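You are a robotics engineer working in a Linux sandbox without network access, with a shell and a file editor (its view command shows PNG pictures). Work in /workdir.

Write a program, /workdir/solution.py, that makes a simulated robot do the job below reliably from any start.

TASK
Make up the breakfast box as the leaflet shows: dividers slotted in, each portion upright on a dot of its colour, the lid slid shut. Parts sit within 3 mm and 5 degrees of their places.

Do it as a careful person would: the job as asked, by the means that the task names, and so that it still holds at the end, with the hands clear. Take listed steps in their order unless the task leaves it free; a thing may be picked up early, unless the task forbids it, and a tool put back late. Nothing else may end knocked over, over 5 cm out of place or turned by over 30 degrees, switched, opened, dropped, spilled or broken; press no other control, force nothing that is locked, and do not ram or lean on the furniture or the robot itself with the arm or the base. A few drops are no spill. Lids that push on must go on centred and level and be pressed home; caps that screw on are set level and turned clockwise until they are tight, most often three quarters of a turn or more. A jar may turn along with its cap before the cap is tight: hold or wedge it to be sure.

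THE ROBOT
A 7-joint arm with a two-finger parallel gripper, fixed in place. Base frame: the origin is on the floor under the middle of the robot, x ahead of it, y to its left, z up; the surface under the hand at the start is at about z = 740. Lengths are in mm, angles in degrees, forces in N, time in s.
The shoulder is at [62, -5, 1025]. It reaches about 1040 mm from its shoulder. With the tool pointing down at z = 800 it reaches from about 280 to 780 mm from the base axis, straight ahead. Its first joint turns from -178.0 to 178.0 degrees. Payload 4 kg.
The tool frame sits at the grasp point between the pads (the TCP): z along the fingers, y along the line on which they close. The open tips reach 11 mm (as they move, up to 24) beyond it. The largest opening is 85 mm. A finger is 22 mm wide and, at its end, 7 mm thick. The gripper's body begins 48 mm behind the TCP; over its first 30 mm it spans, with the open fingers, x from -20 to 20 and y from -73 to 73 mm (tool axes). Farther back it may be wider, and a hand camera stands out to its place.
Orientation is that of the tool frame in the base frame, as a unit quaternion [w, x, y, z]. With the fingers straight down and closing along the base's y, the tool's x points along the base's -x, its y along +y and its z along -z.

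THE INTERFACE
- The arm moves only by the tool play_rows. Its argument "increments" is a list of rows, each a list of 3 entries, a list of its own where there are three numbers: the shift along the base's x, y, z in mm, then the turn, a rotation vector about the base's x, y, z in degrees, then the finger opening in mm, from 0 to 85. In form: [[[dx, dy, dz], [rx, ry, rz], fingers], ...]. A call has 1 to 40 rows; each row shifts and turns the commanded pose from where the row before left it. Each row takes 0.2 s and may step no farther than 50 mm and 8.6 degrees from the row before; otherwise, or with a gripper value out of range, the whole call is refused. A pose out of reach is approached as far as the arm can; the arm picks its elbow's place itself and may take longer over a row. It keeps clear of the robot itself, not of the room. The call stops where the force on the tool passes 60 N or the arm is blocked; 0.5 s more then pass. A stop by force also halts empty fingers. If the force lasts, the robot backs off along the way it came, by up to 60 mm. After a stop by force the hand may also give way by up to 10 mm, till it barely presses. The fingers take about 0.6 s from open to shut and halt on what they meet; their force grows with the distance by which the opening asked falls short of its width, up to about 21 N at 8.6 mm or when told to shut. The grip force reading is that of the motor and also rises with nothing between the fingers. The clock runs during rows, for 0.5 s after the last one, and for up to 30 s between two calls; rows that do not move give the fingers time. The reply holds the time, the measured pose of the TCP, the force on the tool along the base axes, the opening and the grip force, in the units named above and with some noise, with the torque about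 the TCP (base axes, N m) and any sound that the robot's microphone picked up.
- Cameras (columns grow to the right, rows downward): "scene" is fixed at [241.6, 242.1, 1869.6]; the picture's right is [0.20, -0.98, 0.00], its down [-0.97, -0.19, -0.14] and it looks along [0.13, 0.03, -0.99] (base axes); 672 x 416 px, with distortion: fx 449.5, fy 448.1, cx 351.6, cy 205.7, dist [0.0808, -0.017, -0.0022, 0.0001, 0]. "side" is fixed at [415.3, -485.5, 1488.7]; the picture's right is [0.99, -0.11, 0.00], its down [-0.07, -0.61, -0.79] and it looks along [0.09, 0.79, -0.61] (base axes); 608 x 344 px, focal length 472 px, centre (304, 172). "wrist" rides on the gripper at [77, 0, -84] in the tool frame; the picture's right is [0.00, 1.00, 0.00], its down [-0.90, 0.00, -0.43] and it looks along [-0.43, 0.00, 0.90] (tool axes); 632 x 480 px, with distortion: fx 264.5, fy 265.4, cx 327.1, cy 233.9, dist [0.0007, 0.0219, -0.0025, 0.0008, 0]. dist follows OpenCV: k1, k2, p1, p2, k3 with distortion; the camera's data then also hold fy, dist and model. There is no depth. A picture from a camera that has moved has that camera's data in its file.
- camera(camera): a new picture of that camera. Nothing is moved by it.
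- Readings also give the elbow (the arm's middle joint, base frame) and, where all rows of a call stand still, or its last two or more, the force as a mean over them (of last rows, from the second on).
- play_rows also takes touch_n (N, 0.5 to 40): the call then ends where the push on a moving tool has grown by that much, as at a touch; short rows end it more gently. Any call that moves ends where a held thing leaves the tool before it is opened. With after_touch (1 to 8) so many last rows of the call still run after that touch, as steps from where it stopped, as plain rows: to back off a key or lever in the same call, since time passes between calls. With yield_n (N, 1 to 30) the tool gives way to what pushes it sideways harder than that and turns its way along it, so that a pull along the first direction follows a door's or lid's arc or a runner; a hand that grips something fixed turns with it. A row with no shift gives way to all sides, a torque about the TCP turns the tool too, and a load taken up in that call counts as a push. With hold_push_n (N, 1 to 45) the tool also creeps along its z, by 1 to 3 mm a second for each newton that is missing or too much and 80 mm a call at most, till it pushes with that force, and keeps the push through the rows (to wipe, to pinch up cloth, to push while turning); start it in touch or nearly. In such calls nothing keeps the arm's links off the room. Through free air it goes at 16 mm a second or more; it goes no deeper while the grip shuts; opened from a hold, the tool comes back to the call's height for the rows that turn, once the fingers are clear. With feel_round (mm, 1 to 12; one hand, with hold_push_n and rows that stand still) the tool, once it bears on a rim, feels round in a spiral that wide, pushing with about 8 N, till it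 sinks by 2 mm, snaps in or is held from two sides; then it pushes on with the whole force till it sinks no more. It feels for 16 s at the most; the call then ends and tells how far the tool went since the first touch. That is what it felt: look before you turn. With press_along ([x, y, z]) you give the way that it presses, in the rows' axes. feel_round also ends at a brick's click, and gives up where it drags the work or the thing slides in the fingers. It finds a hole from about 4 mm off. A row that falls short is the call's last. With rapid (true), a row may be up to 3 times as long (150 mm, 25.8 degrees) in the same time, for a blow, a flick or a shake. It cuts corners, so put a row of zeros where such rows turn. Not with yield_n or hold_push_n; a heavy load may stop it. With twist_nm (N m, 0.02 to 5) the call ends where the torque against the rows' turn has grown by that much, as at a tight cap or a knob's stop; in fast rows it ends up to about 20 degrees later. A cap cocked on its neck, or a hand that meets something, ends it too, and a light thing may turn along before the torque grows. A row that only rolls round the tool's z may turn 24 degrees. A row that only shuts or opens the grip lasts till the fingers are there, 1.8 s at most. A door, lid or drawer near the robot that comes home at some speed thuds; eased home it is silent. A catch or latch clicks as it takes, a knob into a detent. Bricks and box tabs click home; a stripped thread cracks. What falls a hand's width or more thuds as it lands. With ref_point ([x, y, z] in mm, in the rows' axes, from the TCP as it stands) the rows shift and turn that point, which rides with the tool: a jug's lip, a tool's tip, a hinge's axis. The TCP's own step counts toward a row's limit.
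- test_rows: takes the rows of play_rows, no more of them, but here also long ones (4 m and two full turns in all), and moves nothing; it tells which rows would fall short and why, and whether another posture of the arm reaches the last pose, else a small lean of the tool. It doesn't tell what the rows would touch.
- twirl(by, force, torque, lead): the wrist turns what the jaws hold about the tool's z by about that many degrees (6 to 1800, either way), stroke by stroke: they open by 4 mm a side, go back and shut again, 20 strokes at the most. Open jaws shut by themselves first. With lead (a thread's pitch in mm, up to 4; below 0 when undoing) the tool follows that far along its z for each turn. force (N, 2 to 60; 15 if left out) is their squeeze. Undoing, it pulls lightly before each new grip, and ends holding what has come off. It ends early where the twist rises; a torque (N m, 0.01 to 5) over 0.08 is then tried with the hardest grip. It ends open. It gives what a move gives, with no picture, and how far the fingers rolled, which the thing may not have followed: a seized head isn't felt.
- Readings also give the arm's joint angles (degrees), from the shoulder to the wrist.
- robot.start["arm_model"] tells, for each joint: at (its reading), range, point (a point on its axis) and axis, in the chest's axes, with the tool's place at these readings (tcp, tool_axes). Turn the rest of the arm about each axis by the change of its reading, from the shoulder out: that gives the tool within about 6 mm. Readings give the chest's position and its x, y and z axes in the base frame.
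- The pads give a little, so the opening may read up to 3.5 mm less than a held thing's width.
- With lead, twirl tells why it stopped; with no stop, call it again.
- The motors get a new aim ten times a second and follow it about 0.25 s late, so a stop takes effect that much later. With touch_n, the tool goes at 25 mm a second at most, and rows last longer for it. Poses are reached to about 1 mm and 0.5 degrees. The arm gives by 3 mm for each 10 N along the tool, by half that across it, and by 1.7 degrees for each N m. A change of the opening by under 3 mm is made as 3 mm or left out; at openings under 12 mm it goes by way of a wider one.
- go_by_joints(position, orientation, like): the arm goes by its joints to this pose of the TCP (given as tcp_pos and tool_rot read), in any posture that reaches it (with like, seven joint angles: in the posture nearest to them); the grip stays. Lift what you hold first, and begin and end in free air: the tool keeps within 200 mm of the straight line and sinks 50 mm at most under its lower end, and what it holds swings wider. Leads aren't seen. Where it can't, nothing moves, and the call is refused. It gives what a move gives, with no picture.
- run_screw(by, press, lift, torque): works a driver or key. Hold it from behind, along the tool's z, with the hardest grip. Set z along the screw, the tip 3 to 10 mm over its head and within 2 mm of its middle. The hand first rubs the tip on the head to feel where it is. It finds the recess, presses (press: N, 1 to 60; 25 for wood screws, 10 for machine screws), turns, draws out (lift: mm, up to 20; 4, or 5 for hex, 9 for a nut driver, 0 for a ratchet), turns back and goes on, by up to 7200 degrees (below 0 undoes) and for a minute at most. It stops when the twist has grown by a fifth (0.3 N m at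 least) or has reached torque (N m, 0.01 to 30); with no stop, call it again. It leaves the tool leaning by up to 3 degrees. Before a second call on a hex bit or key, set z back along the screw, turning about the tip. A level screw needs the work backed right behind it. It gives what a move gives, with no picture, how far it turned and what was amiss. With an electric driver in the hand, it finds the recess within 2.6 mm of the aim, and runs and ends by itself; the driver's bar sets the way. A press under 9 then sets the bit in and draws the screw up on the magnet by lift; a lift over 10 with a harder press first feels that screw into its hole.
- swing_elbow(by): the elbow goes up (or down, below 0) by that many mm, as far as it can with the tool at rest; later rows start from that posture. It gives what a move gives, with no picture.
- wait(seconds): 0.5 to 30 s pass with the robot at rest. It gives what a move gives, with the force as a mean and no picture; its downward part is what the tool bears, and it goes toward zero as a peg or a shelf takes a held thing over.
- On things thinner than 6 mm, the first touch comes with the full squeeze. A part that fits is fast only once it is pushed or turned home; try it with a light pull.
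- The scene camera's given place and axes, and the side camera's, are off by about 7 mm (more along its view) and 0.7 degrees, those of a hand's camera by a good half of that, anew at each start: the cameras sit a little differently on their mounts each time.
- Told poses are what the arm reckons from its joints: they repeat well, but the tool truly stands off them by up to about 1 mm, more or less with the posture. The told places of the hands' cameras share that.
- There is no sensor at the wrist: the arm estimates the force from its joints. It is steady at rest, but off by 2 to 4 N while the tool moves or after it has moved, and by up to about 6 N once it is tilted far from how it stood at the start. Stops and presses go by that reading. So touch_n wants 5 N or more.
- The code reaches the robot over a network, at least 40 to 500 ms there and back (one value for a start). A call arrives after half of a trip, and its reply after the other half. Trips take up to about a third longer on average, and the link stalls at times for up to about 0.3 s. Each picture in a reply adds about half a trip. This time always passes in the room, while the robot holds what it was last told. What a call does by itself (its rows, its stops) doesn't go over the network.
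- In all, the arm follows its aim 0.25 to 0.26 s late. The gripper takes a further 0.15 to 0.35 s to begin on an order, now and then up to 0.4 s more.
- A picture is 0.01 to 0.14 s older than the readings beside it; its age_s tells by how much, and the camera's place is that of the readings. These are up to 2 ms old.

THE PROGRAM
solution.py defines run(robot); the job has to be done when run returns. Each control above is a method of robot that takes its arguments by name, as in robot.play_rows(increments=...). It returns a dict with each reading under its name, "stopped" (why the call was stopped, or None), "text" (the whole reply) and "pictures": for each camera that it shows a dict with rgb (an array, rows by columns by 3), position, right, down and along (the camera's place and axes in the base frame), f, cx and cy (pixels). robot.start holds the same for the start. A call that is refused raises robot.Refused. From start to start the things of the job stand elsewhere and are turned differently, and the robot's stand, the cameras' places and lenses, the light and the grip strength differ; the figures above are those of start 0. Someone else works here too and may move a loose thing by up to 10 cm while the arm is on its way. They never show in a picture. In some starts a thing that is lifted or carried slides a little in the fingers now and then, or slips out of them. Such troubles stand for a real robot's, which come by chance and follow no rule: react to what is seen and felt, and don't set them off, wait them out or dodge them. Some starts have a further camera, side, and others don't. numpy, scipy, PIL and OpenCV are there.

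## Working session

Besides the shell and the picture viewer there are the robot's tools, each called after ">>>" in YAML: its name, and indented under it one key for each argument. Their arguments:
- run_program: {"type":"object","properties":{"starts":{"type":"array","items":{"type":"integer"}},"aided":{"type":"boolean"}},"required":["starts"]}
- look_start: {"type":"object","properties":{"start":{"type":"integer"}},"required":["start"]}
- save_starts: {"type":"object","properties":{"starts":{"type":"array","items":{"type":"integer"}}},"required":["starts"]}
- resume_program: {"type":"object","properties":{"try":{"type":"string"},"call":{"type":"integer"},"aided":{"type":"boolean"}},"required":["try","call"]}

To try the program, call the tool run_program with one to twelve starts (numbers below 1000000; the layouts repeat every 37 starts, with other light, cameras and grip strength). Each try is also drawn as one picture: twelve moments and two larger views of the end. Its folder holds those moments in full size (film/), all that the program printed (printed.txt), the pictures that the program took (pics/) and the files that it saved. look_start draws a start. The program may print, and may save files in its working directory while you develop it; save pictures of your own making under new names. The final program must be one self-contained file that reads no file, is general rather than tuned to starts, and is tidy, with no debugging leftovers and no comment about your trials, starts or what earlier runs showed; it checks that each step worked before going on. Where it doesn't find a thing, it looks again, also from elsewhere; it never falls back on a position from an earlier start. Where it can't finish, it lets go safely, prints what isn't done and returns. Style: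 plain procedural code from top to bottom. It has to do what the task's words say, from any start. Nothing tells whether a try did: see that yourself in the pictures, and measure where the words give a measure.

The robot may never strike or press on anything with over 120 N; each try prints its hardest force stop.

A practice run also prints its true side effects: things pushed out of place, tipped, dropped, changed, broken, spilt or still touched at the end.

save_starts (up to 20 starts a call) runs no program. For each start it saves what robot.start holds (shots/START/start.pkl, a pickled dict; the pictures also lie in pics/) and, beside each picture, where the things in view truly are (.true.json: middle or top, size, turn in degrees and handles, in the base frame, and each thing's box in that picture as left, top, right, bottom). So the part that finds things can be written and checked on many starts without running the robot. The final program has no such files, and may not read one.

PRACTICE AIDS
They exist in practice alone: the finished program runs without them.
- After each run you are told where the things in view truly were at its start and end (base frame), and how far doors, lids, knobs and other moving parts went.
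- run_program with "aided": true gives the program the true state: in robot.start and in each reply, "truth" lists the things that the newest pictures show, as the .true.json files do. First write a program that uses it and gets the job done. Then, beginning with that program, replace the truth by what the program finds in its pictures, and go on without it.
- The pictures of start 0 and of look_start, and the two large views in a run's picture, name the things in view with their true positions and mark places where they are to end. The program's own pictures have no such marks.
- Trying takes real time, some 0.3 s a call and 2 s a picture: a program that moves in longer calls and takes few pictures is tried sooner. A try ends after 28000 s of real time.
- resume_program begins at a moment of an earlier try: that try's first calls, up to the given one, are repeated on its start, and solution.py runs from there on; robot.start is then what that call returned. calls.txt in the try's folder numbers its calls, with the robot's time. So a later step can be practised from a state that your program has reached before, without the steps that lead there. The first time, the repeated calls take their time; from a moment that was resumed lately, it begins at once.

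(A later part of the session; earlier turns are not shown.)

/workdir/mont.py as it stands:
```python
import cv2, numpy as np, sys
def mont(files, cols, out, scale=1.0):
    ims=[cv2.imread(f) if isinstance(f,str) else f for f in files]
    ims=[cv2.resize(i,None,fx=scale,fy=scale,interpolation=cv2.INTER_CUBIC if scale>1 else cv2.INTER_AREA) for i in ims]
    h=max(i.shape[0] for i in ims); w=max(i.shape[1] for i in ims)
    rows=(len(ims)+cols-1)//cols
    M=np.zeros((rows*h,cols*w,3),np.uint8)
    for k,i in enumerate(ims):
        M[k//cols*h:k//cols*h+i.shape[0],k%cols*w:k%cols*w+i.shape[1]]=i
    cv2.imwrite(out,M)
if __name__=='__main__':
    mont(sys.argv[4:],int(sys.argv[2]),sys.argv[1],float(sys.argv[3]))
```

View /workdir/v/a.png

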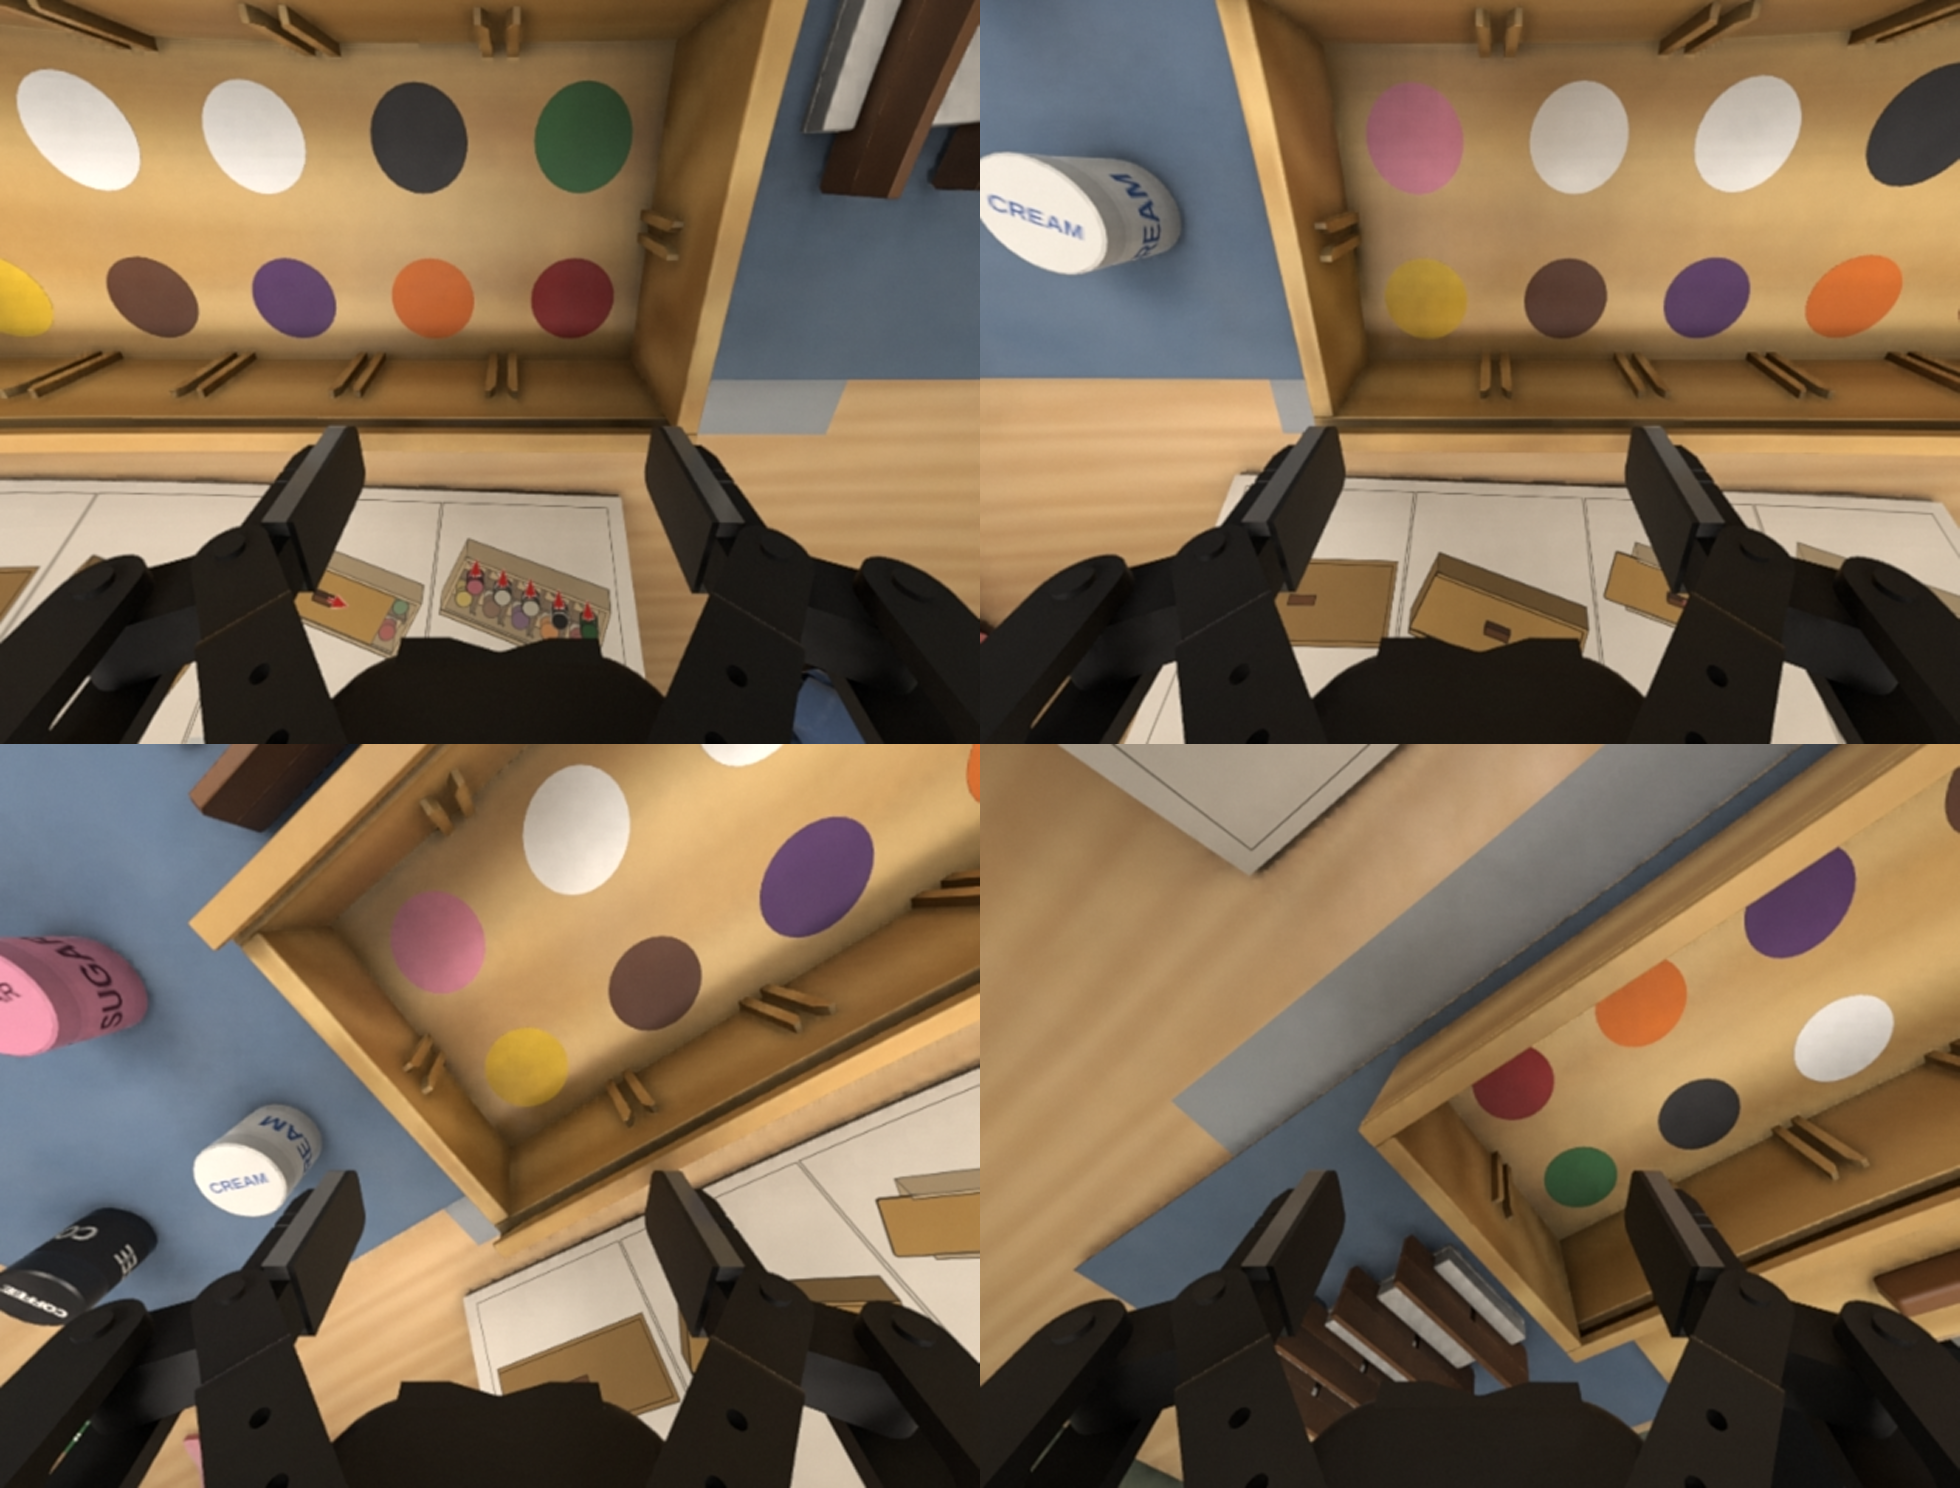

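View /workdir/v/b.png

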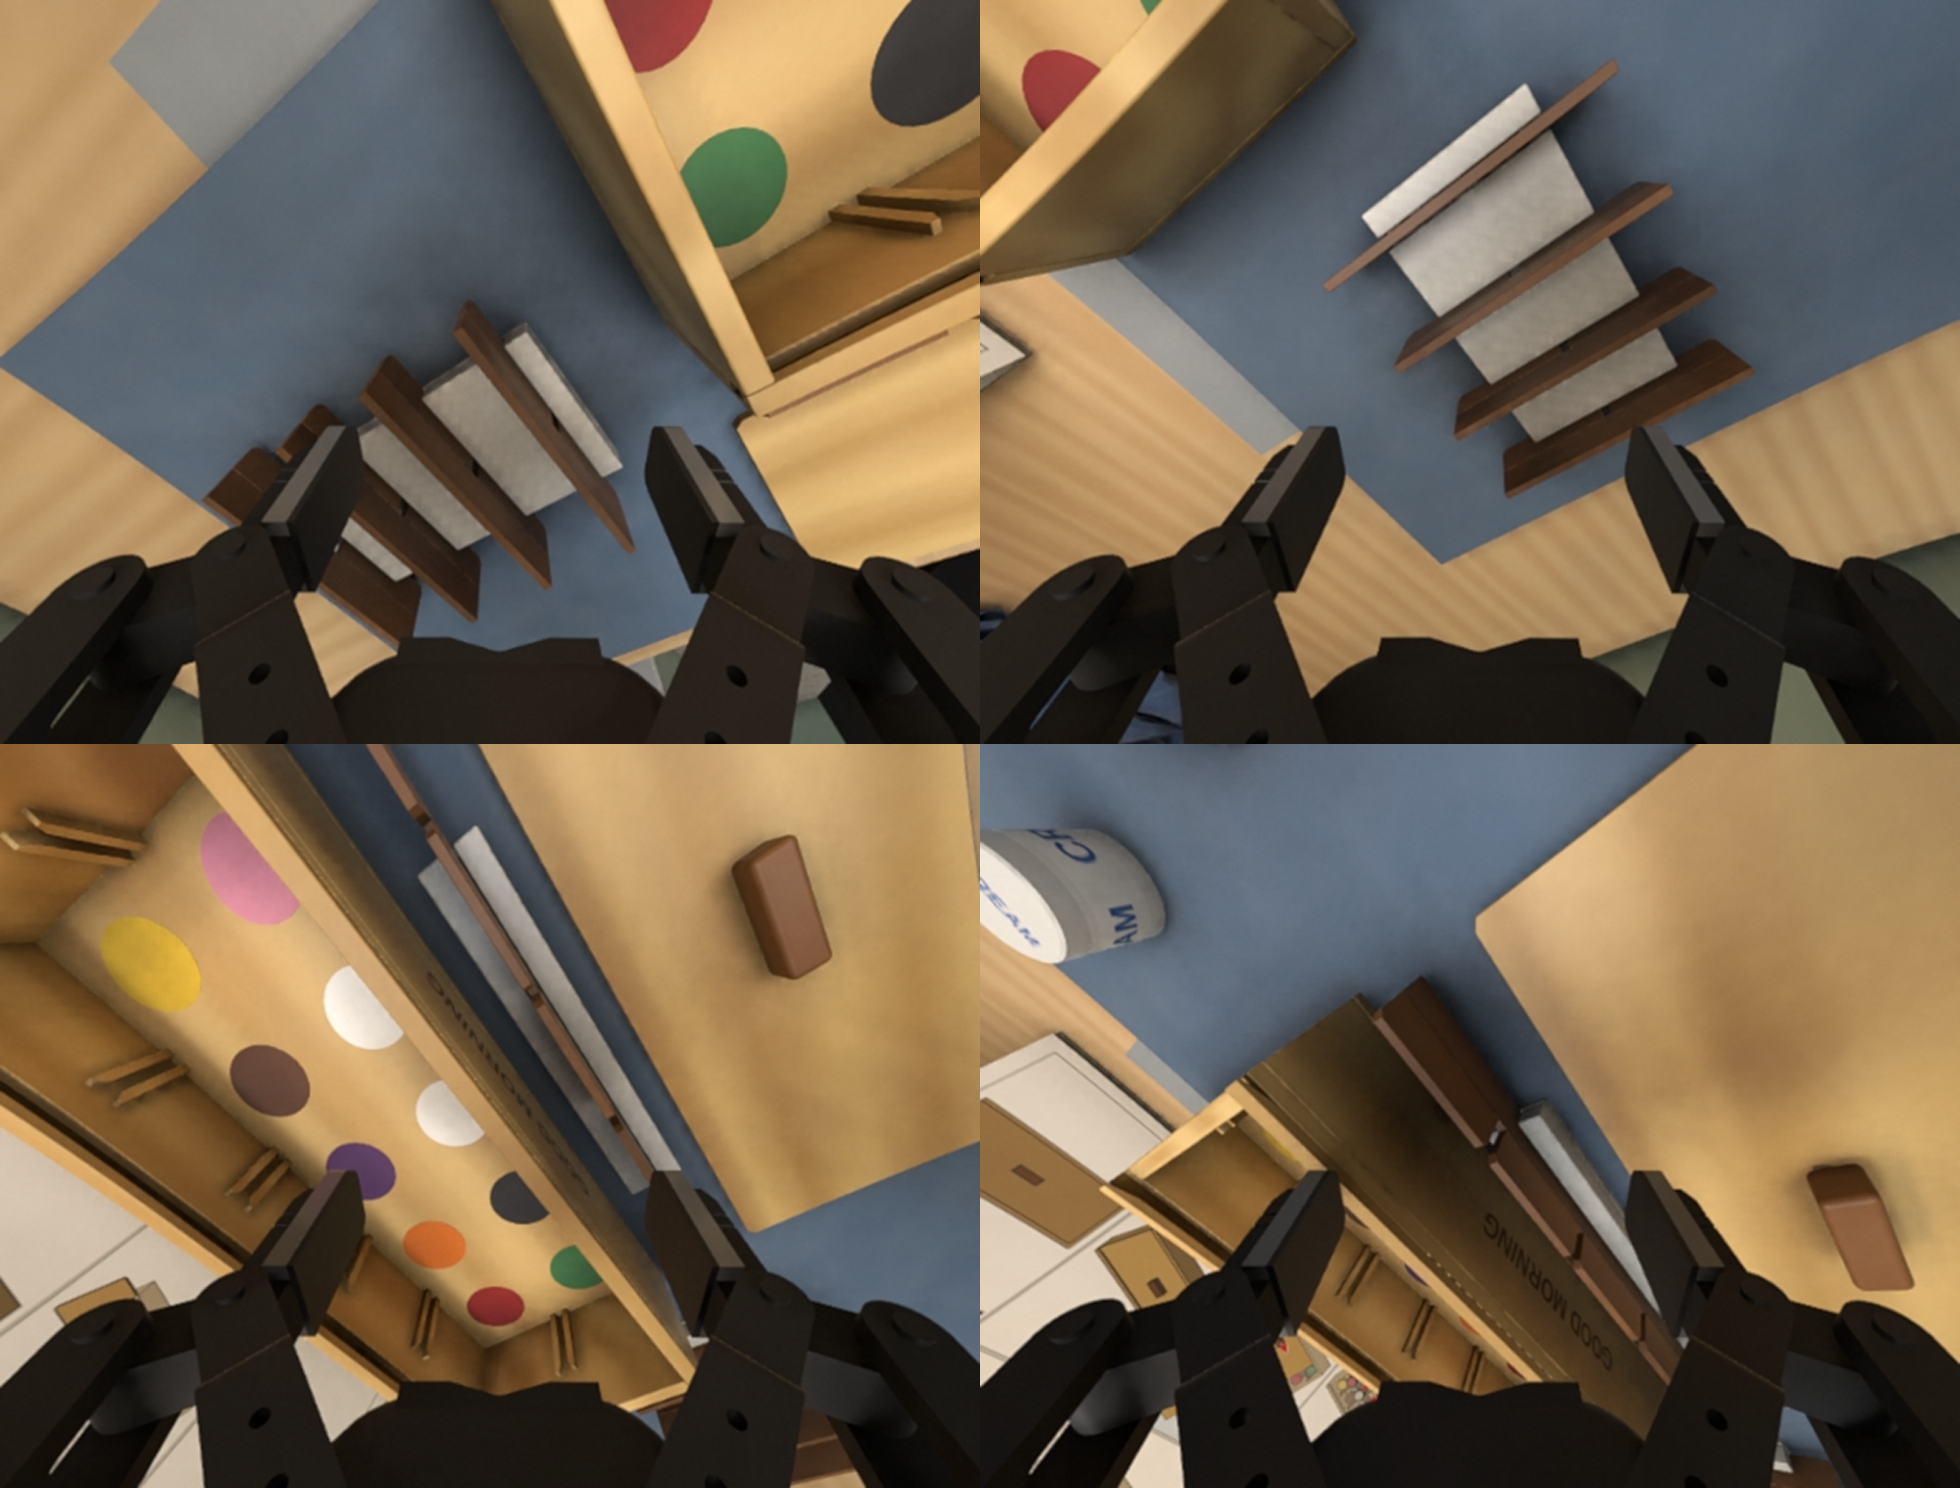

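```bash
cd /workdir; cat > dev/off.py <<'E'
import numpy as np, cv2, pickle, json, glob, os
from scipy.spatial.transform import Rotation as Rot
from scipy.optimize import least_squares
from scipy.ndimage import map_coordinates, gaussian_filter1d
np.set_printoptions(precision=2, suppress=True, linewidth=160)
def Rz(a): return Rot.from_euler('z', a, degrees=True).as_matrix()
def loadpic(f):
    d=json.load(open(f[:-4]+'.json')); d['rgb']=cv2.imread(f)[:,:,::-1].copy(); return d
def pose(pic,c=np.zeros(6)):
    R=np.array([pic['right'],pic['down'],pic['along']],float).T
    u,_,vt=np.linalg.svd(R); R=u@vt
    return np.array(pic['position'])+R@c[:3], R@Rot.from_rotvec(c[3:],degrees=True).as_matrix()
def project(pic,P,c=np.zeros(6)):
    p,R=pose(pic,c); Q=(np.asarray(P,float)-p)@R
    x,y=Q[...,0]/Q[...,2],Q[...,1]/Q[...,2]
    k1,k2,p1,p2,k3=pic.get('dist',[0]*5); r=x*x+y*y; s=1+r*(k1+r*(k2+r*k3))
    return np.stack([pic['f']*(x*s+2*p1*x*y+p2*(r+2*x*x))+pic['cx'],pic.get('fy',pic['f'])*(y*s+p1*(r+2*y*y)+2*p2*x*y)+pic['cy']],-1)
def ray(pic,uv,c=np.zeros(6)):
    K=np.array([[pic['f'],0,pic['cx']],[0,pic.get('fy',pic['f']),pic['cy']],[0,0,1.]])
    xy=cv2.undistortPointsIter(np.asarray(uv,float).reshape(-1,1,2),K,np.array(pic.get('dist',[0]*5),float),None,None,(3,30,1e-9)).reshape(-1,2)
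    p,R=pose(pic,c); d=np.c_[xy,np.ones(len(xy))]@R.T
    return p,d/np.linalg.norm(d,axis=1)[:,None]
def plane(pic,O,ex,ey,xr,yr,res,c=np.zeros(6)):
    xs=np.arange(xr[0],xr[1],res); ys=np.arange(yr[1],yr[0],-res)
    P=O+xs[None,:,None]*ex+ys[:,None,None]*ey
    uv=project(pic,P,c).astype(np.float32)
    return cv2.remap(pic['rgb'],uv[...,0],uv[...,1],cv2.INTER_CUBIC)
E
cat > dev/ba1.py <<'E'
from off import *
import sys
P='../runs/004_start0/pics/'
pics=[loadpic(P+f'{k:03d}_wrist.png') for k in (2,5,7,9,12,14,16,19,21,24,26,28,33)]
ang=np.linspace(0,2*np.pi,32,endpoint=False)
def model(x):
    bx,by,bz,yaw,px,py,r=x[:7]
    C=np.array([[(i-2)*px,(j-.5)*py,0] for j in (0,1) for i in range(5)])
    N=np.c_[np.cos(ang),np.sin(ang),0*ang]
    A=Rz(yaw)
    return (C[:,None]+r*N)@A.T+[bx,by,bz], np.tile(N@A.T,(10,1,1))
O=np.array([371,385,0])+Rz(-45)@[0,103,0]
x=np.r_[O[0],O[1],754,-45,63,62,18,np.zeros(6)]
for it,rng in enumerate((8,6,4,2,2,1.5)):
    obs=[]
    M,N=model(x)
    for k,pic in enumerate(pics):
        if it==0 and k not in(0,4,5,6): continue
        t=np.arange(-rng,rng+.01,.1)
        Q=M[:,:,None]+N[:,:,None]*t[:,None]
        uv=project(pic,Q,x[7:])
        img=pic['rgb'].astype(float)
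        col=np.stack([map_coordinates(img[...,c],[uv[...,1],uv[...,0]],order=1,mode='nearest') for c in range(3)],-1)
        g=np.linalg.norm(gaussian_filter1d(col,5,axis=2,order=1),axis=-1)
        b=g.argmax(2)
        for d in range(10):
            e=uv[d,np.arange(32),b[d]]
            ok=(b[d]>2)&(b[d]<len(t)-3)&(e[:,0]>3)&(e[:,0]<628)&(e[:,1]>3)&(e[:,1]<270)&(g[d].max(1)>1.0)
            if ok.sum()>(20 if it<2 else 27): obs.append((k,d,e[ok]))
    def res(x,det=False):
        out=[]
        bx,by,bz,yaw,px,py,r=x[:7]
        for k,d,e in obs:
            p,D=ray(pics[k],e,x[7:]); X=p+D*((bz-p[2])/D[:,2])[:,None]
            L=(X-[bx,by,bz])@Rz(yaw); c=np.array([(d%5-2)*px,(d//5-.5)*py,0])
            rr=np.linalg.norm(L-c,axis=1)-r
            out.append(rr)
            if det:
                n=(L-c)[:,:2]/r; s=np.linalg.lstsq(np.c_[n,np.ones(len(n))],rr,rcond=None)[0]; det_.setdefault(k,[]).append(s)
        return np.concatenate(out)
    s=least_squares(res,x,loss='soft_l1',f_scale=.3); x=s.x
    print(it,len(obs),x,np.std(s.fun),np.median(abs(s.fun)))
det_={}; res(x,True)
for k,v in det_.items(): print(k,len(v),np.mean(v,0),np.std(v,0))
print((x[:3]-[371,385,0])@Rz(-45))
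np.save('x0.npy',x)
E
cd dev; time python3 ba1.py
```

```text
0 34 [ 285.64  282.61  628.41  -44.83   64.09   63.94   18.89  -10.77 -261.07   12.05   -0.36   -0.45   -0.12] 0.834757221177769 0.0959957943115981
1 35 [412.1  322.46 764.63 -44.82  64.05  64.    18.94 -72.31 -96.36 -60.37  -0.32  -0.45  -0.12] 0.1809273029471128 0.10841962758389201
2 33 [ 356.69  309.85  751.78  -44.83   64.06   64.01   18.95  -41.99 -145.32  -69.46   -0.33   -0.45   -0.12] 0.17131752750828502 0.09946522730421314
3 33 [ 361.74  315.74  752.61  -44.83   64.06   64.     18.95  -41.4  -137.98  -66.9    -0.33   -0.45   -0.12] 0.16963255641024183 0.10029120170002592
4 33 [ 363.22  310.62  750.67  -44.83   64.06   64.     18.95  -46.07 -141.14  -66.25   -0.34   -0.45   -0.12] 0.16970744619230085 0.10040158257183585
5 33 [ 353.75  321.4   754.29  -44.83   64.06   64.     18.95  -31.76 -138.74  -69.13   -0.33   -0.45   -0.12] 0.15506757769689544 0.0998869824073747
0 8 [-0.02 -0.02 -0.05] [0.08 0.05 0.13]
4 10 [-0.01  0.1  -0.01] [0.04 0.03 0.08]
5 8 [ 0.02 -0.05  0.01] [0.03 0.01 0.07]
6 7 [ 0.   -0.05  0.05] [0.06 0.02 0.07]
[ 32.77 -57.17 754.29]
real	0m2.410s
user	0m4.028s
sys	0m0.105s
```

```bash
cd /workdir/dev; sed -i 's/return np.concatenate(out)/return np.concatenate(out+[x[7:10]*0.05])/; s/enumerate((8,6,4,2,2,1.5))/enumerate((8,8,6,4,2,2,1.5))/; s/if it==0 and k not in(0,4,5,6)/if it==0 and k not in(0,4,5,6)/; s/754,-45,63,62,18/754,-45,64,64,19/' ba1.py; python3 ba1.py
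```

```text
0 34 [440.19 452.65 752.26 -44.84  64.02  64.06  18.93  -0.26  -0.21  -1.1   -0.22  -0.43  -0.09] 1.9975280404587943 0.11243847541732421
1 83 [439.85 455.54 754.83 -44.86  64.04  63.96  18.92   2.18   2.24  -2.99  -0.34  -0.48  -0.07] 1.0659211493995753 0.13941382149984527
2 75 [439.88 455.59 754.69 -44.87  64.04  63.99  18.94   2.25   2.22  -2.85  -0.34  -0.49  -0.07] 0.8673838534877722 0.1303315334666344
3 70 [439.9  455.61 754.68 -44.87  64.05  64.    18.94   2.3    2.22  -2.83  -0.35  -0.5   -0.07] 0.38565640520822575 0.11259417946282468
4 64 [439.87 455.62 754.61 -44.86  64.06  64.03  18.94   2.35   2.19  -2.8   -0.35  -0.5   -0.08] 0.19561153716046928 0.11486228687181921
5 64 [439.87 455.62 754.61 -44.86  64.06  64.03  18.94   2.35   2.19  -2.81  -0.35  -0.5   -0.08] 0.19581873597416985 0.10196196189582984
6 64 [439.87 455.62 754.61 -44.86  64.06  64.03  18.94   2.34   2.2   -2.8   -0.35  -0.49  -0.08] 0.18136906902616445 0.10068402093858708
0 8 [-0.09 -0.09 -0.06] [0.04 0.05 0.13]
1 5 [ 0.16  0.1  -0.08] [0.03 0.06 0.04]
2 5 [-0.2  -0.02 -0.04] [0.07 0.01 0.02]
3 4 [ 0.01 -0.08 -0.03] [0.07 0.05 0.04]
4 10 [-0.08  0.08 -0.  ] [0.04 0.03 0.09]
5 8 [ 0.06 -0.11  0.03] [0.09 0.03 0.06]
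6 7 [-0.13  0.03  0.06] [0.07 0.02 0.06]
7 6 [ 0.15 -0.06  0.03] [0.06 0.05 0.05]
8 5 [ 0.19 -0.04  0.06] [0.06 0.06 0.05]
9 2 [-0.11  0.09  0.02] [0.18 0.09 0.04]
10 2 [ 0.36  0.16 -0.08] [0.13 0.05 0.07]
12 2 [-0.12  0.22  0.02] [0.02 0.06 0.01]
[ -1.24  98.63 754.61]
```

```bash
cd /workdir
cat > dev/base.py <<'E'
import numpy as np, cv2, pickle, math
from scipy.spatial.transform import Rotation as Rot
np.set_printoptions(precision=2, suppress=True, linewidth=200)
def quat_R(q):
    return Rot.from_quat([q[1], q[2], q[3], q[0]]).as_matrix()
def Rz(a): return Rot.from_euler('z', a, degrees=True).as_matrix()
def Ry(a): return Rot.from_euler('y', a, degrees=True).as_matrix()
def Rx(a): return Rot.from_euler('x', a, degrees=True).as_matrix()
def rv(R): return Rot.from_matrix(R).as_rotvec(degrees=True)
def vr(v): return Rot.from_rotvec(v, degrees=True).as_matrix()
DOWN = np.diag([1.0, -1.0, -1.0])
wrap = lambda a: (a + 180) % 360 - 180
class S: pass
def take(r):
    S.r = r; S.p = np.array(r['tcp_pos']); S.R = quat_R(r['tool_rot']); return r
def init(robot):
    S.robot = robot; take(robot.start); S.g = 85.0; S.log=[]
def split(p, R):
    ax = np.cross([0, 0, -1], R[:, 2]); s = np.linalg.norm(ax)
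    swing = ax / max(s, 1e-9) * np.degrees(np.arctan2(s, -R[2, 2]))
    x = vr(swing).T @ R[:, 0]
    w = p - 310 * R[:, 2] - [60, 0, 0]
    rad = np.degrees(np.arctan2(w[1], w[0]))
    return swing, rad, wrap(np.degrees(np.arctan2(x[1], x[0])) - rad)
def rows_to(p, R, g, step=45, turn=8):
    s0, a0, r0 = split(S.p, S.R); s1, a1, r1 = split(p, R)
    r0 += 360 * round((S.r['joint angles'][6] - r0) / 360)
    y0, y1 = a0 + r0, a1 + r1
    n = max(1, math.ceil(np.linalg.norm(p - S.p) / step), math.ceil((abs(y1 - y0) + np.linalg.norm(s1 - s0)) / turn))
    Rs = [vr(s0 + (s1 - s0) * k / n) @ Rz(y0 + (y1 - y0) * k / n) @ DOWN for k in range(n + 1)]
    return [[((p - S.p) / n).tolist(), rv(b @ a.T).tolist(), float(g)] for a, b in zip(Rs, Rs[1:])]
def play(rows, **kw):
    for i in range(0, len(rows), 40):
        take(S.robot.play_rows(increments=rows[i:i+40], **kw))
        if S.r['stopped']: print('STOP', S.r['stopped']); break
    return S.r
def go(p, R=None, g=None, step=45, turn=8, fix=0, **kw):
    p = np.array(p, float); R = S.R if R is None else R; S.g = S.g if g is None else g
    for k in range(fix + 1):
        r = play(rows_to(p, R, S.g, step, turn), **kw)
        print('go' if k == 0 else '  ', np.round(p, 1), 'err', S.p - p, rv(S.R @ R.T), 'F', r['force'], 'w', r['gripper_width'], 'q', r['joint angles'], 't', r['time'])
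    return r
def snap(cam='wrist', tag=''):
    r = S.robot.camera(camera=cam)
    S.log.append((tag, r))
    return r
def dump():
    pickle.dump(S.log, open('log.pkl', 'wb'))
E
cat > dev/e1.py <<'E'
def run(robot):
    init(robot)
    tr = robot.start['truth']
    tr = tr['things'] if isinstance(tr, dict) else tr
    ld = [t for t in tr if t['name'] == 'long divider'][0]
    A = Rz(ld['yaw']); O = np.array(ld['centre']) + A @ [0, 98, 0]; O[2] = 0
    W = lambda x, y, z: O + A @ np.array([x, y, z])
    def T(yaw=0, tilt=0): return A @ Rz(yaw) @ DOWN @ Ry(tilt)
    go(W(0, -60, 1000), T(90), fix=3); snap()
    go(W(0, -60, 900), T(90), fix=3); snap()
    go(W(-60, 0, 880), T(0), fix=2); snap()
    go(W(60, 0, 880), T(180), fix=2); snap()
    go(W(-120, 0, 850), T(180), fix=2); snap()
    go(W(120, 0, 850), T(0)); snap()
    go(W(200, 0, 850), T(0)); snap()
    go(W(200, 0, 830), T(0, -25)); snap()
    go(W(200, -50, 820), T(0, -25)); snap()
    go(W(200, 50, 820), T(0, -25)); snap()
    go(W(100, 0, 860), T(0, -25)); snap()
    go(W(-100, 0, 850), T(0, -25)); snap()
    go(W(-100, 0, 870), T(0)); snap()
    go(W(-100, -40, 850), T(90,-20)); snap()
    go(W(100, -40, 850), T(90,-20)); snap()
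    go(W(0, -130, 850), T(90)); snap()
    go(W(0, -130, 830), T(90,-25)); snap()
    go(W(0, -200, 830), T(90,0)); snap()
    go(W(-130, -200, 830), T(90,0)); snap()
    go(W(130, -200, 830), T(90,0)); snap()
    go(W(130, -200, 830), T(0,0)); snap()
    go(W(0, -200, 830), T(0,0)); snap()
    go(W(-290, -72, 830), T(0,0)); snap()
    go(W(-290, -72, 830), T(90,0)); snap()
    go(W(-290, -72, 900), T(90,0)); snap()
    go(W(350, -150, 980), T(90)); snap()
    go(W(480, -100, 950), T(0)); snap()
    go(W(0, -100, 950), T(90),g=40); snap()
    go(W(0, -100, 950), T(90),g=0);go(W(0, -100, 950), T(90),g=0); snap(); snap('side'); snap('scene')
    print(robot.test_rows(increments=[[[400,400,0],[0,0,0],0]]))
    dump()
E
cat dev/base.py dev/e1.py > solution.py
```

```text
(no output)
```

>>> run_program:
  starts: [0]
  aided: true

```text
start 0: the program ran to its end; ended at 88 s after 74 calls; force stops 0; side effects: none; picture: runs/005_start0/film.png
truly, at the start (base frame, mm): long divider middle [371.0, 385.0, 770.0], turned -45.0 degrees; short divider middle [139.0, 653.0, 770.0], turned 45.0 degrees; short divider middle [169.0, 623.0, 770.0], turned 45.0 degrees; short divider middle [199.0, 593.0, 770.0], turned 45.0 degrees; short divider middle [229.0, 564.0, 770.0], turned 45.0 degrees; strawberry jam jar middle [757.0, 62.0, 759.0], turned -130.0 degrees; marmalade jar middle [769.0, 214.0, 772.0], turned 84.0 degrees; plum jam jar middle [473.0, 84.0, 772.0], turned -92.0 degrees; nut spread jar middle [516.0, 136.0, 772.0], turned -19.0 degrees; biscuit roll middle [523.0, 45.0, 772.0], turned -140.0 degrees; green tea tin middle [833.0, 160.0, 762.0], turned 0.0 degrees; ground coffee tin middle [695.0, 179.0, 771.0], turned -130.0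 degrees; creamer tub middle [581.0, 107.0, 769.0], turned -167.0 degrees; creamer tub middle [614.0, 273.0, 769.0], turned 114.0 degrees; sugar drum middle [552.0, 201.0, 769.0], turned 122.0 degrees; sliding lid middle [304.0, 318.0, 760.0], turned -45.0 degrees
truly, at the end (base frame, mm): long divider middle [371.0, 385.0, 770.0], turned -45.0 degrees; short divider middle [139.0, 653.0, 770.0], turned 45.0 degrees; short divider middle [169.0, 623.0, 770.0], turned 45.0 degrees; short divider middle [199.0, 593.0, 770.0], turned 45.0 degrees; short divider middle [229.0, 564.0, 770.0], turned 45.0 degrees; strawberry jam jar middle [757.0, 62.0, 759.0], turned -130.0 degrees; marmalade jar middle [769.0, 214.0, 772.0], turned 84.0 degrees; plum jam jar middle [473.0, 84.0, 772.0], turned -92.0 degrees; nut spread jar middle [516.0, 136.0, 772.0], turned -19.0 degrees; biscuit roll middle [523.0, 45.0, 772.0], turned -140.0 degrees; green tea tin middle [833.0, 160.0, 762.0], turned 0.0 degrees; ground coffee tin middle [695.0, 179.0, 771.0], turned -130.0 degrees; creamer tub middle [581.0, 107.0, 769.0], turned -167.0 degrees; creamer tub middle [614.0, 273.0, 769.0], turned 114.0 degrees; sugar drum middle [552.0, 201.0, 769.0], turned 122.0 degrees; sliding lid middle [304.0, 318.0, 760.0], turned -45.0 degrees
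e last pose from here)', 'would fall short': 'row 1 (row 1: joint 4 at its end (1 is at the shoulder); short by 360.0 mm and 0.0 degrees; no clear posture reaches the last pose from here)', 'truth': [{'name': 'long divider', 'centre': [371.0, 385.0, 770.0], 'size': [315.0, 4.0, 34.0], 'yaw': -45.0, 'tilt': 0, 'foot_top_z': [753.0, 787.0]}, {'name': 'short divider', 'centre': [139.0, 653.0, 770.0], 'size': [123.0, 4.0, 34.0], 'yaw': 45.0, 'tilt': 0, 'foot_top_z': [753.0, 787.0]}, {'name': 'short divider', 'centre': [169.0, 623.0, 770.0], 'size': [123.0, 4.0, 34.0], 'yaw': 45.0, 'tilt': 0, 'foot_top_z': [753.0, 787.0]}, {'name': 'short divider', 'centre': [199.0, 593.0, 770.0], 'size': [123.0, 4.0, 34.0], 'yaw': 45.0, 'tilt': 0, 'foot_top_z': [753.0, 787.0]}, {'name': 'short divider', 'centre': [229.0, 564.0, 770.0], 'size': [123.0, 4.0, 34.0], 'yaw': 45.0, 'tilt': 0, 'foot_top_z': [753.0, 787.0]}, {'name': 'strawberry jam jar', 'centre': [757.0, 62.0, 759.0], 'size': [38.0, 38.0, 46.0], 'yaw': -130.0, 'tilt': 90, 'foot_top_z': [736.0, 781.0]}, {'name': 'marmalade jar', 'centre': [769.0, 214.0, 772.0], 'size': [38.0, 38.0, 46.0], 'yaw': 84.0, 'tilt': 0, 'foot_top_z': [749.0, 795.0]}, {'name': 'plum jam jar', 'centre': [473.0, 84.0, 772.0], 'size': [38.0, 38.0, 46.0], 'yaw': -92.0, 'tilt': 0, 'foot_top_z': [749.0, 795.0]}, {'name': 'nut spread jar', 'centre': [516.0, 136.0, 772.0], 'size': [38.0, 38.0, 46.0], 'yaw': -19.0, 'tilt': 0, 'foot_top_z': [749.0, 795.0]}, {'name': 'biscuit roll', 'centre': [523.0, 45.0, 772.0], 'size': [37.0, 37.0, 46.0], 'yaw': -140.0, 'tilt': 0, 'foot_top_z': [749.0, 795.0]}, {'name': 'green tea tin', 'centre': [833.0, 160.0, 762.0], 'size': [37.0, 37.0, 44.0], 'yaw': 0.0, 'tilt': 0, 'foot_top_z': [740.0, 784.0]}, {'name': 'ground coffee tin', 'centre':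 [695.0, 179.0, 771.0], 'size': [37.0, 37.0, 44.0], 'yaw': -130.0, 'tilt': 0, 'foot_top_z': [749.0, 793.0]}, {'name': 'creamer tub', 'centre': [581.0, 107.0, 769.0], 'size': [37.0, 37.0, 40.0], 'yaw': -167.0, 'tilt': 0, 'foot_top_z': [749.0, 789.0]}, {'name': 'creamer tub', 'centre': [614.0, 273.0, 769.0], 'size': [37.0, 37.0, 40.0], 'yaw': 114.0, 'tilt': 0, 'foot_top_z': [749.0, 789.0]}, {'name': 'sugar drum', 'centre': [552.0, 201.0, 769.0], 'size': [37.0, 37.0, 40.0], 'yaw': 122.0, 'tilt': 0, 'foot_top_z': [749.0, 789.0]}, {'name': 'sliding lid', 'centre': [304.0, 318.0, 760.0], 'size': [324.0, 131.0, 23.0], 'yaw': -45.0, 'tilt': 0, 'foot_top_z': [749.0, 772.0]}], 'pictures': {}}
```

```bash
cd /workdir; cut -c1-190 runs/005_start0/printed.txt; P=runs/005_start0/pics; ls $P/*.png | xargs -n1 basename | tr '\n' ' '; python3 mont.py v/a.png 4 0.78 $(ls $P/*wrist.png | sed -n 2,17p)
```

```text
go [ 397.9  411.9 1000. ] err [ 0.93 -1.47 -1.4 ] [-0.34  0.23  0.03] F [0.2, -0.7, -1.2] w 85.1 q [42.6, 33.8, -14.3, 69.7, 8.2, 77.9, -11.2] t 6.4
   [ 397.9  411.9 1000. ] err [-0.07  0.33  0.6 ] [ 0.34 -0.23  0.03] F [-0.4, -0.3, -0.9] w 85.1 q [42.5, 33.2, -14.4, 70.4, 8.0, 76.9, -11.5] t 7.2
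   [ 397.9  411.9 1000. ] err [ 0.73 -0.27 -0.6 ] [-0.04  0.11  0.03] F [-0.6, -1.0, -0.6] w 85.1 q [42.6, 33.6, -14.3, 69.8, 8.1, 77.6, -11.3] t 8.0
   [ 397.9  411.9 1000. ] err [-0.37 -0.37  0.8 ] [0.   0.   0.03] F [-0.3, -1.1, -0.4] w 85.1 q [42.6, 33.4, -14.4, 70.0, 8.0, 77.6, -11.5] t 8.9
go [397.9 411.9 900. ] err [-0.17  0.33 -0.9 ] [-0.04  0.11  0.03] F [0.5, 0.0, 0.7] w 85.1 q [42.8, 38.6, -13.5, 80.3, 9.5, 62.3, -12.9] t 10.3
   [397.9 411.9 900. ] err [-0.17  0.33  0.3 ] [0.   0.   0.03] F [0.7, -0.2, 0.6] w 85.1 q [42.8, 38.4, -13.5, 80.4, 9.5, 62.3, -12.9] t 11.2
   [397.9 411.9 900. ] err [-0.17  0.33  0.2 ] [0.   0.   0.03] F [0.7, -0.3, 0.7] w 85.1 q [42.8, 38.5, -13.5, 80.4, 9.5, 62.3, -12.9] t 12.0
   [397.9 411.9 900. ] err [ 0.93 -0.77  0.2 ] [0.   0.   0.03] F [0.6, -0.2, 0.2] w 85.1 q [42.6, 38.5, -13.5, 80.4, 9.4, 62.3, -12.7] t 12.8
go [397.9 496.7 880. ] err [-0.67 -0.02 -0.1 ] [-0.21  0.09 -0.13] F [0.1, -1.5, -0.9] w 85.1 q [60.3, 47.6, 9.6, 65.0, -7.6, 68.1, -96.0] t 16.0
   [397.9 496.7 880. ] err [0.33 0.48 0.  ] [-0.17  0.19 -0.13] F [0.2, -1.1, -0.6] w 85.1 q [60.2, 47.7, 9.6, 64.8, -7.6, 68.3, -95.9] t 16.8
   [397.9 496.7 880. ] err [-0.37 -0.52 -0.2 ] [-0.03 -0.36 -0.13] F [0.6, -1.6, -0.6] w 85.1 q [60.5, 47.2, 9.8, 65.7, -7.4, 67.4, -96.1] t 17.8
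go [482.7 411.9 880. ] err [-0.22 -1.17 -0.8 ] [-0.11  0.04  0.44] F [-1.2, 0.4, -0.7] w 85.1 q [28.7, 50.4, -33.1, 67.2, 26.7, 69.7, 74.2] t 23.2
   [482.7 411.9 880. ] err [0.38 0.63 0.3 ] [-0.15 -0.06 -0.18] F [-0.7, -0.2, -0.4] w 85.1 q [29.0, 50.5, -32.9, 66.6, 26.6, 70.1, 73.7] t 24.0
   [482.7 411.9 880. ] err [-0.12  0.03  0.7 ] [-0.15 -0.06 -0.18] F [-0.4, -0.1, 0.0] w 85.1 q [28.9, 50.4, -32.9, 66.9, 26.6, 69.9, 73.6] t 24.9
go [355.4 539.1 850. ] err [ 0.36 -0.75 -0.3 ] [0.04 0.11 0.23] F [1.8, -1.3, -2.0] w 85.1 q [47.8, 55.1, -31.0, 62.2, 26.8, 69.2, 58.3] t 26.7
   [355.4 539.1 850. ] err [-0.24  0.35  0.  ] [ 0.19  0.17 -0.18] F [1.3, -0.9, -2.1] w 85.1 q [47.8, 55.1, -31.0, 62.1, 26.6, 69.2, 58.0] t 27.5
   [355.4 539.1 850. ] err [ 0.16 -0.45 -0.1 ] [-0.13 -0.32  0.23] F [0.7, -0.5, -1.5] w 85.1 q [48.0, 55.0, -30.8, 62.3, 27.0, 69.2, 58.0] t 28.3
go [525.1 369.4 850. ] err [ 0.05 -1.14 -0.2 ] [ 0.17 -0.19 -0.28] F [-0.7, -0.4, -1.0] w 85.1 q [44.0, 48.3, 11.6, 69.7, -9.8, 62.7, -77.0] t 33.8
go [581.7 312.9 850. ] err [0.18 1.02 0.3 ] [-0.02  0.26  0.08] F [-0.2, 0.0, -0.4] w 85.1 q [36.0, 50.6, 11.3, 64.6, -9.7, 65.9, -69.7] t 35.0
go [581.7 312.9 830. ] err [ 0.68 -1.38 -0.5 ] [-0.01 -0.11  0.05] F [1.5, -2.1, -1.5] w 85.1 q [19.6, 59.9, 0.1, 53.6, -22.9, 78.7, -57.4] t 36.8
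go [546.4 277.5 820. ] err [-0.66 -0.12  0.2 ] [ 0.09 -0.16  0.03] F [0.4, -1.5, 0.0] w 85.1 q [17.4, 54.2, -0.5, 68.4, -23.0, 70.7, -52.4] t 38.0
go [617.1 348.2 820. ] err [0.83 1.47 0.3 ] [-0.53 -0.02 -0.18] F [0.4, -0.8, 0.4] w 85.1 q [21.8, 69.3, 0.8, 33.9, -23.2, 87.7, -63.5] t 39.4
go [511.  383.6 860. ] err [-0.41 -0.89  0.1 ] [ 0.07 -0.05  0.31] F [-0.2, -1.6, -0.8] w 85.1 q [27.5, 52.7, -1.0, 63.7, -24.1, 72.8, -63.9] t 41.0
go [369.6 525.  850. ] err [ 0.11 -0.01 -0.9 ] [ 0.17 -0.01 -0.48] F [0.6, -1.3, -1.0] w 85.1 q [45.7, 50.1, -2.4, 71.8, -27.1, 59.8, -78.5] t 42.9
go [369.6 525.  870. ] err [0.01 0.29 0.4 ] [-0.08  0.41  0.08] F [0.4, -0.1, 1.0] w 85.1 q [64.6, 49.6, 11.8, 62.9, -9.9, 68.7, -98.1] t 44.6
go [341.3 496.7 850. ] err [ 0.7   0.28 -1.4 ] [-0.01  0.45 -0.  ] F [0.4, -1.4, 0.1] w 85.1 q [54.7, 62.6, -9.8, 42.9, 3.1, 94.4, -16.0] t 48.2
go [482.7 355.3 850. ] err [-0.72 -0.3   0.6 ] [ 0.32 -0.05 -0.03] F [0.6, -0.8, -0.3] w 85.1 q [37.8, 58.9, -7.9, 50.4, 7.3, 90.8, 0.9] t 50.1
go [348.4 362.4 850. ] err [ 1.13  1.03 -0.7 ] [-0.17 -0.19 -0.18] F [0.9, -0.5, -1.2] w 85.1 q [38.3, 35.9, -20.0, 98.7, 15.9, 48.2, -20.6] t 52.5
go [348.4 362.4 830. ] err [-0.67 -0.57  0.7 ] [ 0.06 -0.09  0.16] F [-0.6, -2.1, 0.5] w 85.1 q [40.3, 53.6, -19.7, 71.4, 11.4, 82.0, -14.7] t 54.1
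go [298.9 312.9 830. ] err [ 1.12 -0.08 -0.5 ] [-0.04  0.11  0.03] F [-0.3, -1.2, 0.2] w 85.1 q [38.0, 31.3, -19.7, 113.3, 16.2, 38.1, -22.9] t 55.7
go [207.  404.8 830. ] err [-0.45  0.3   0.9 ] [-0.04  0.11  0.03] F [0.4, -0.6, 0.8] w 85.1 q [57.0, 34.3, -18.7, 106.3, 15.4, 41.9, -39.1] t 58.1
go [390.8 221.  830. ] err [-0.3  -0.85  0.3 ] [-0.04  0.11  0.03] F [-0.3, -0.6, 0.0] w 85.1 q [19.3, 31.5, -19.7, 112.7, 16.2, 38.6, -4.1] t 60.3
go [390.8 221.  830. ] err [-1.5   1.95 -0.4 ] [-0.19 -0.17 -0.03] F [-0.7, -1.0, -1.0] w 85.1 q [37.7, 29.6, 5.0, 113.5, -3.8, 37.0, -75.2] t 64.2
go [298.9 312.9 830. ] err [ 0.42 -0.08  0.2 ] [-0.19 -0.17  0.08] F [0.0, -1.3, -0.4] w 85.1 q [56.8, 29.2, 5.8, 114.1, -4.2, 36.8, -93.3] t 65.8
go [184.3 608.4 830. ] err [-0.22  0.55  0.1 ] [-0.23  0.34 -0.03] F [1.6, -1.3, 0.0] w 85.1 q [81.6, 53.6, 7.5, 61.9, -7.0, 65.2, -119.1] t 68.2
go [184.3 608.4 830. ] err [-0.12  0.05  0.5 ] [0.02 0.26 0.18] F [0.4, -0.4, -0.6] w 85.1 q [71.7, 54.4, -14.7, 61.9, 12.9, 65.2, -40.7] t 71.4
go [184.3 608.4 900. ] err [-0.12 -0.55  0.5 ] [0.12 0.3  0.03] F [0.4, -0.3, -0.2] w 85.1 q [71.8, 50.3, -15.2, 56.9, 11.8, 74.0, -39.9] t 72.7
go [581.7 100.7 980. ] err [ 0.38  0.26 -0.5 ] [ 0.19 -0.17 -0.33] F [-1.2, -1.6, -0.8] w 85.1 q [3.6, 33.8, -12.7, 73.1, 7.2, 73.6, 28.5] t 76.6
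go [709.   44.2 950. ] err [ 0.4   0.33 -1.1 ] [-0.19  0.45  0.18] F [0.1, 0.2, -0.3] w 85.1 q [6.4, 53.7, 8.5, 39.1, -6.7, 88.0, -45.9] t 80.1
go [369.6 383.6 950. ] err [1.01 0.11 0.8 ] [ 0.47  0.07 -0.18] F [0.9, -0.2, 1.1] w 40.5 q [40.8, 30.5, -15.7, 84.9, 8.4, 65.4, -13.1] t 84.1
go [369.6 383.6 950. ] err [-0.09  1.01 -0.2 ] [-0.11 -0.04 -0.23] F [1.2, 0.0, 0.8] w 0.0 q [41.4, 30.7, -15.5, 84.6, 8.8, 65.8, -13.6] t 85.6
go [369.6 383.6 950. ] err [-1.19 -0.49  0.  ] [-0.11 -0.04  0.28] F [0.7, 0.2, 1.2] w 0.0 q [41.2, 30.6, -15.7, 84.9, 8.8, 65.7, -13.2] t 87.2
{'stopped': None, 'text': 'would fall short: row 1 (row 1: joint 4 at its end (1 is at the shoulder); short by 360.0 mm and 0.0 degrees; no clear posture reaches the last pose from here)', '
000_scene.png 000_side.png 000_wrist.png 006_wrist.png 012_wrist.png 017_wrist.png 022_wrist.png 027_wrist.png 030_wrist.png 032_wrist.png 034_wrist.png 036_wrist.png 039_wrist.png 041_wrist.png 043_wrist.png 046_wrist.png 048_wrist.png 051_wrist.png 053_wrist.png 055_wrist.png 058_wrist.png 060_wrist.png 062_wrist.png 065_wrist.png 067_wrist.png 069_wrist.png 072_wrist.png 074_wrist.png 077_wrist.png 079_wrist.png 082_wrist.png 085_wrist.png 086_side.png 087_scene.png 
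```

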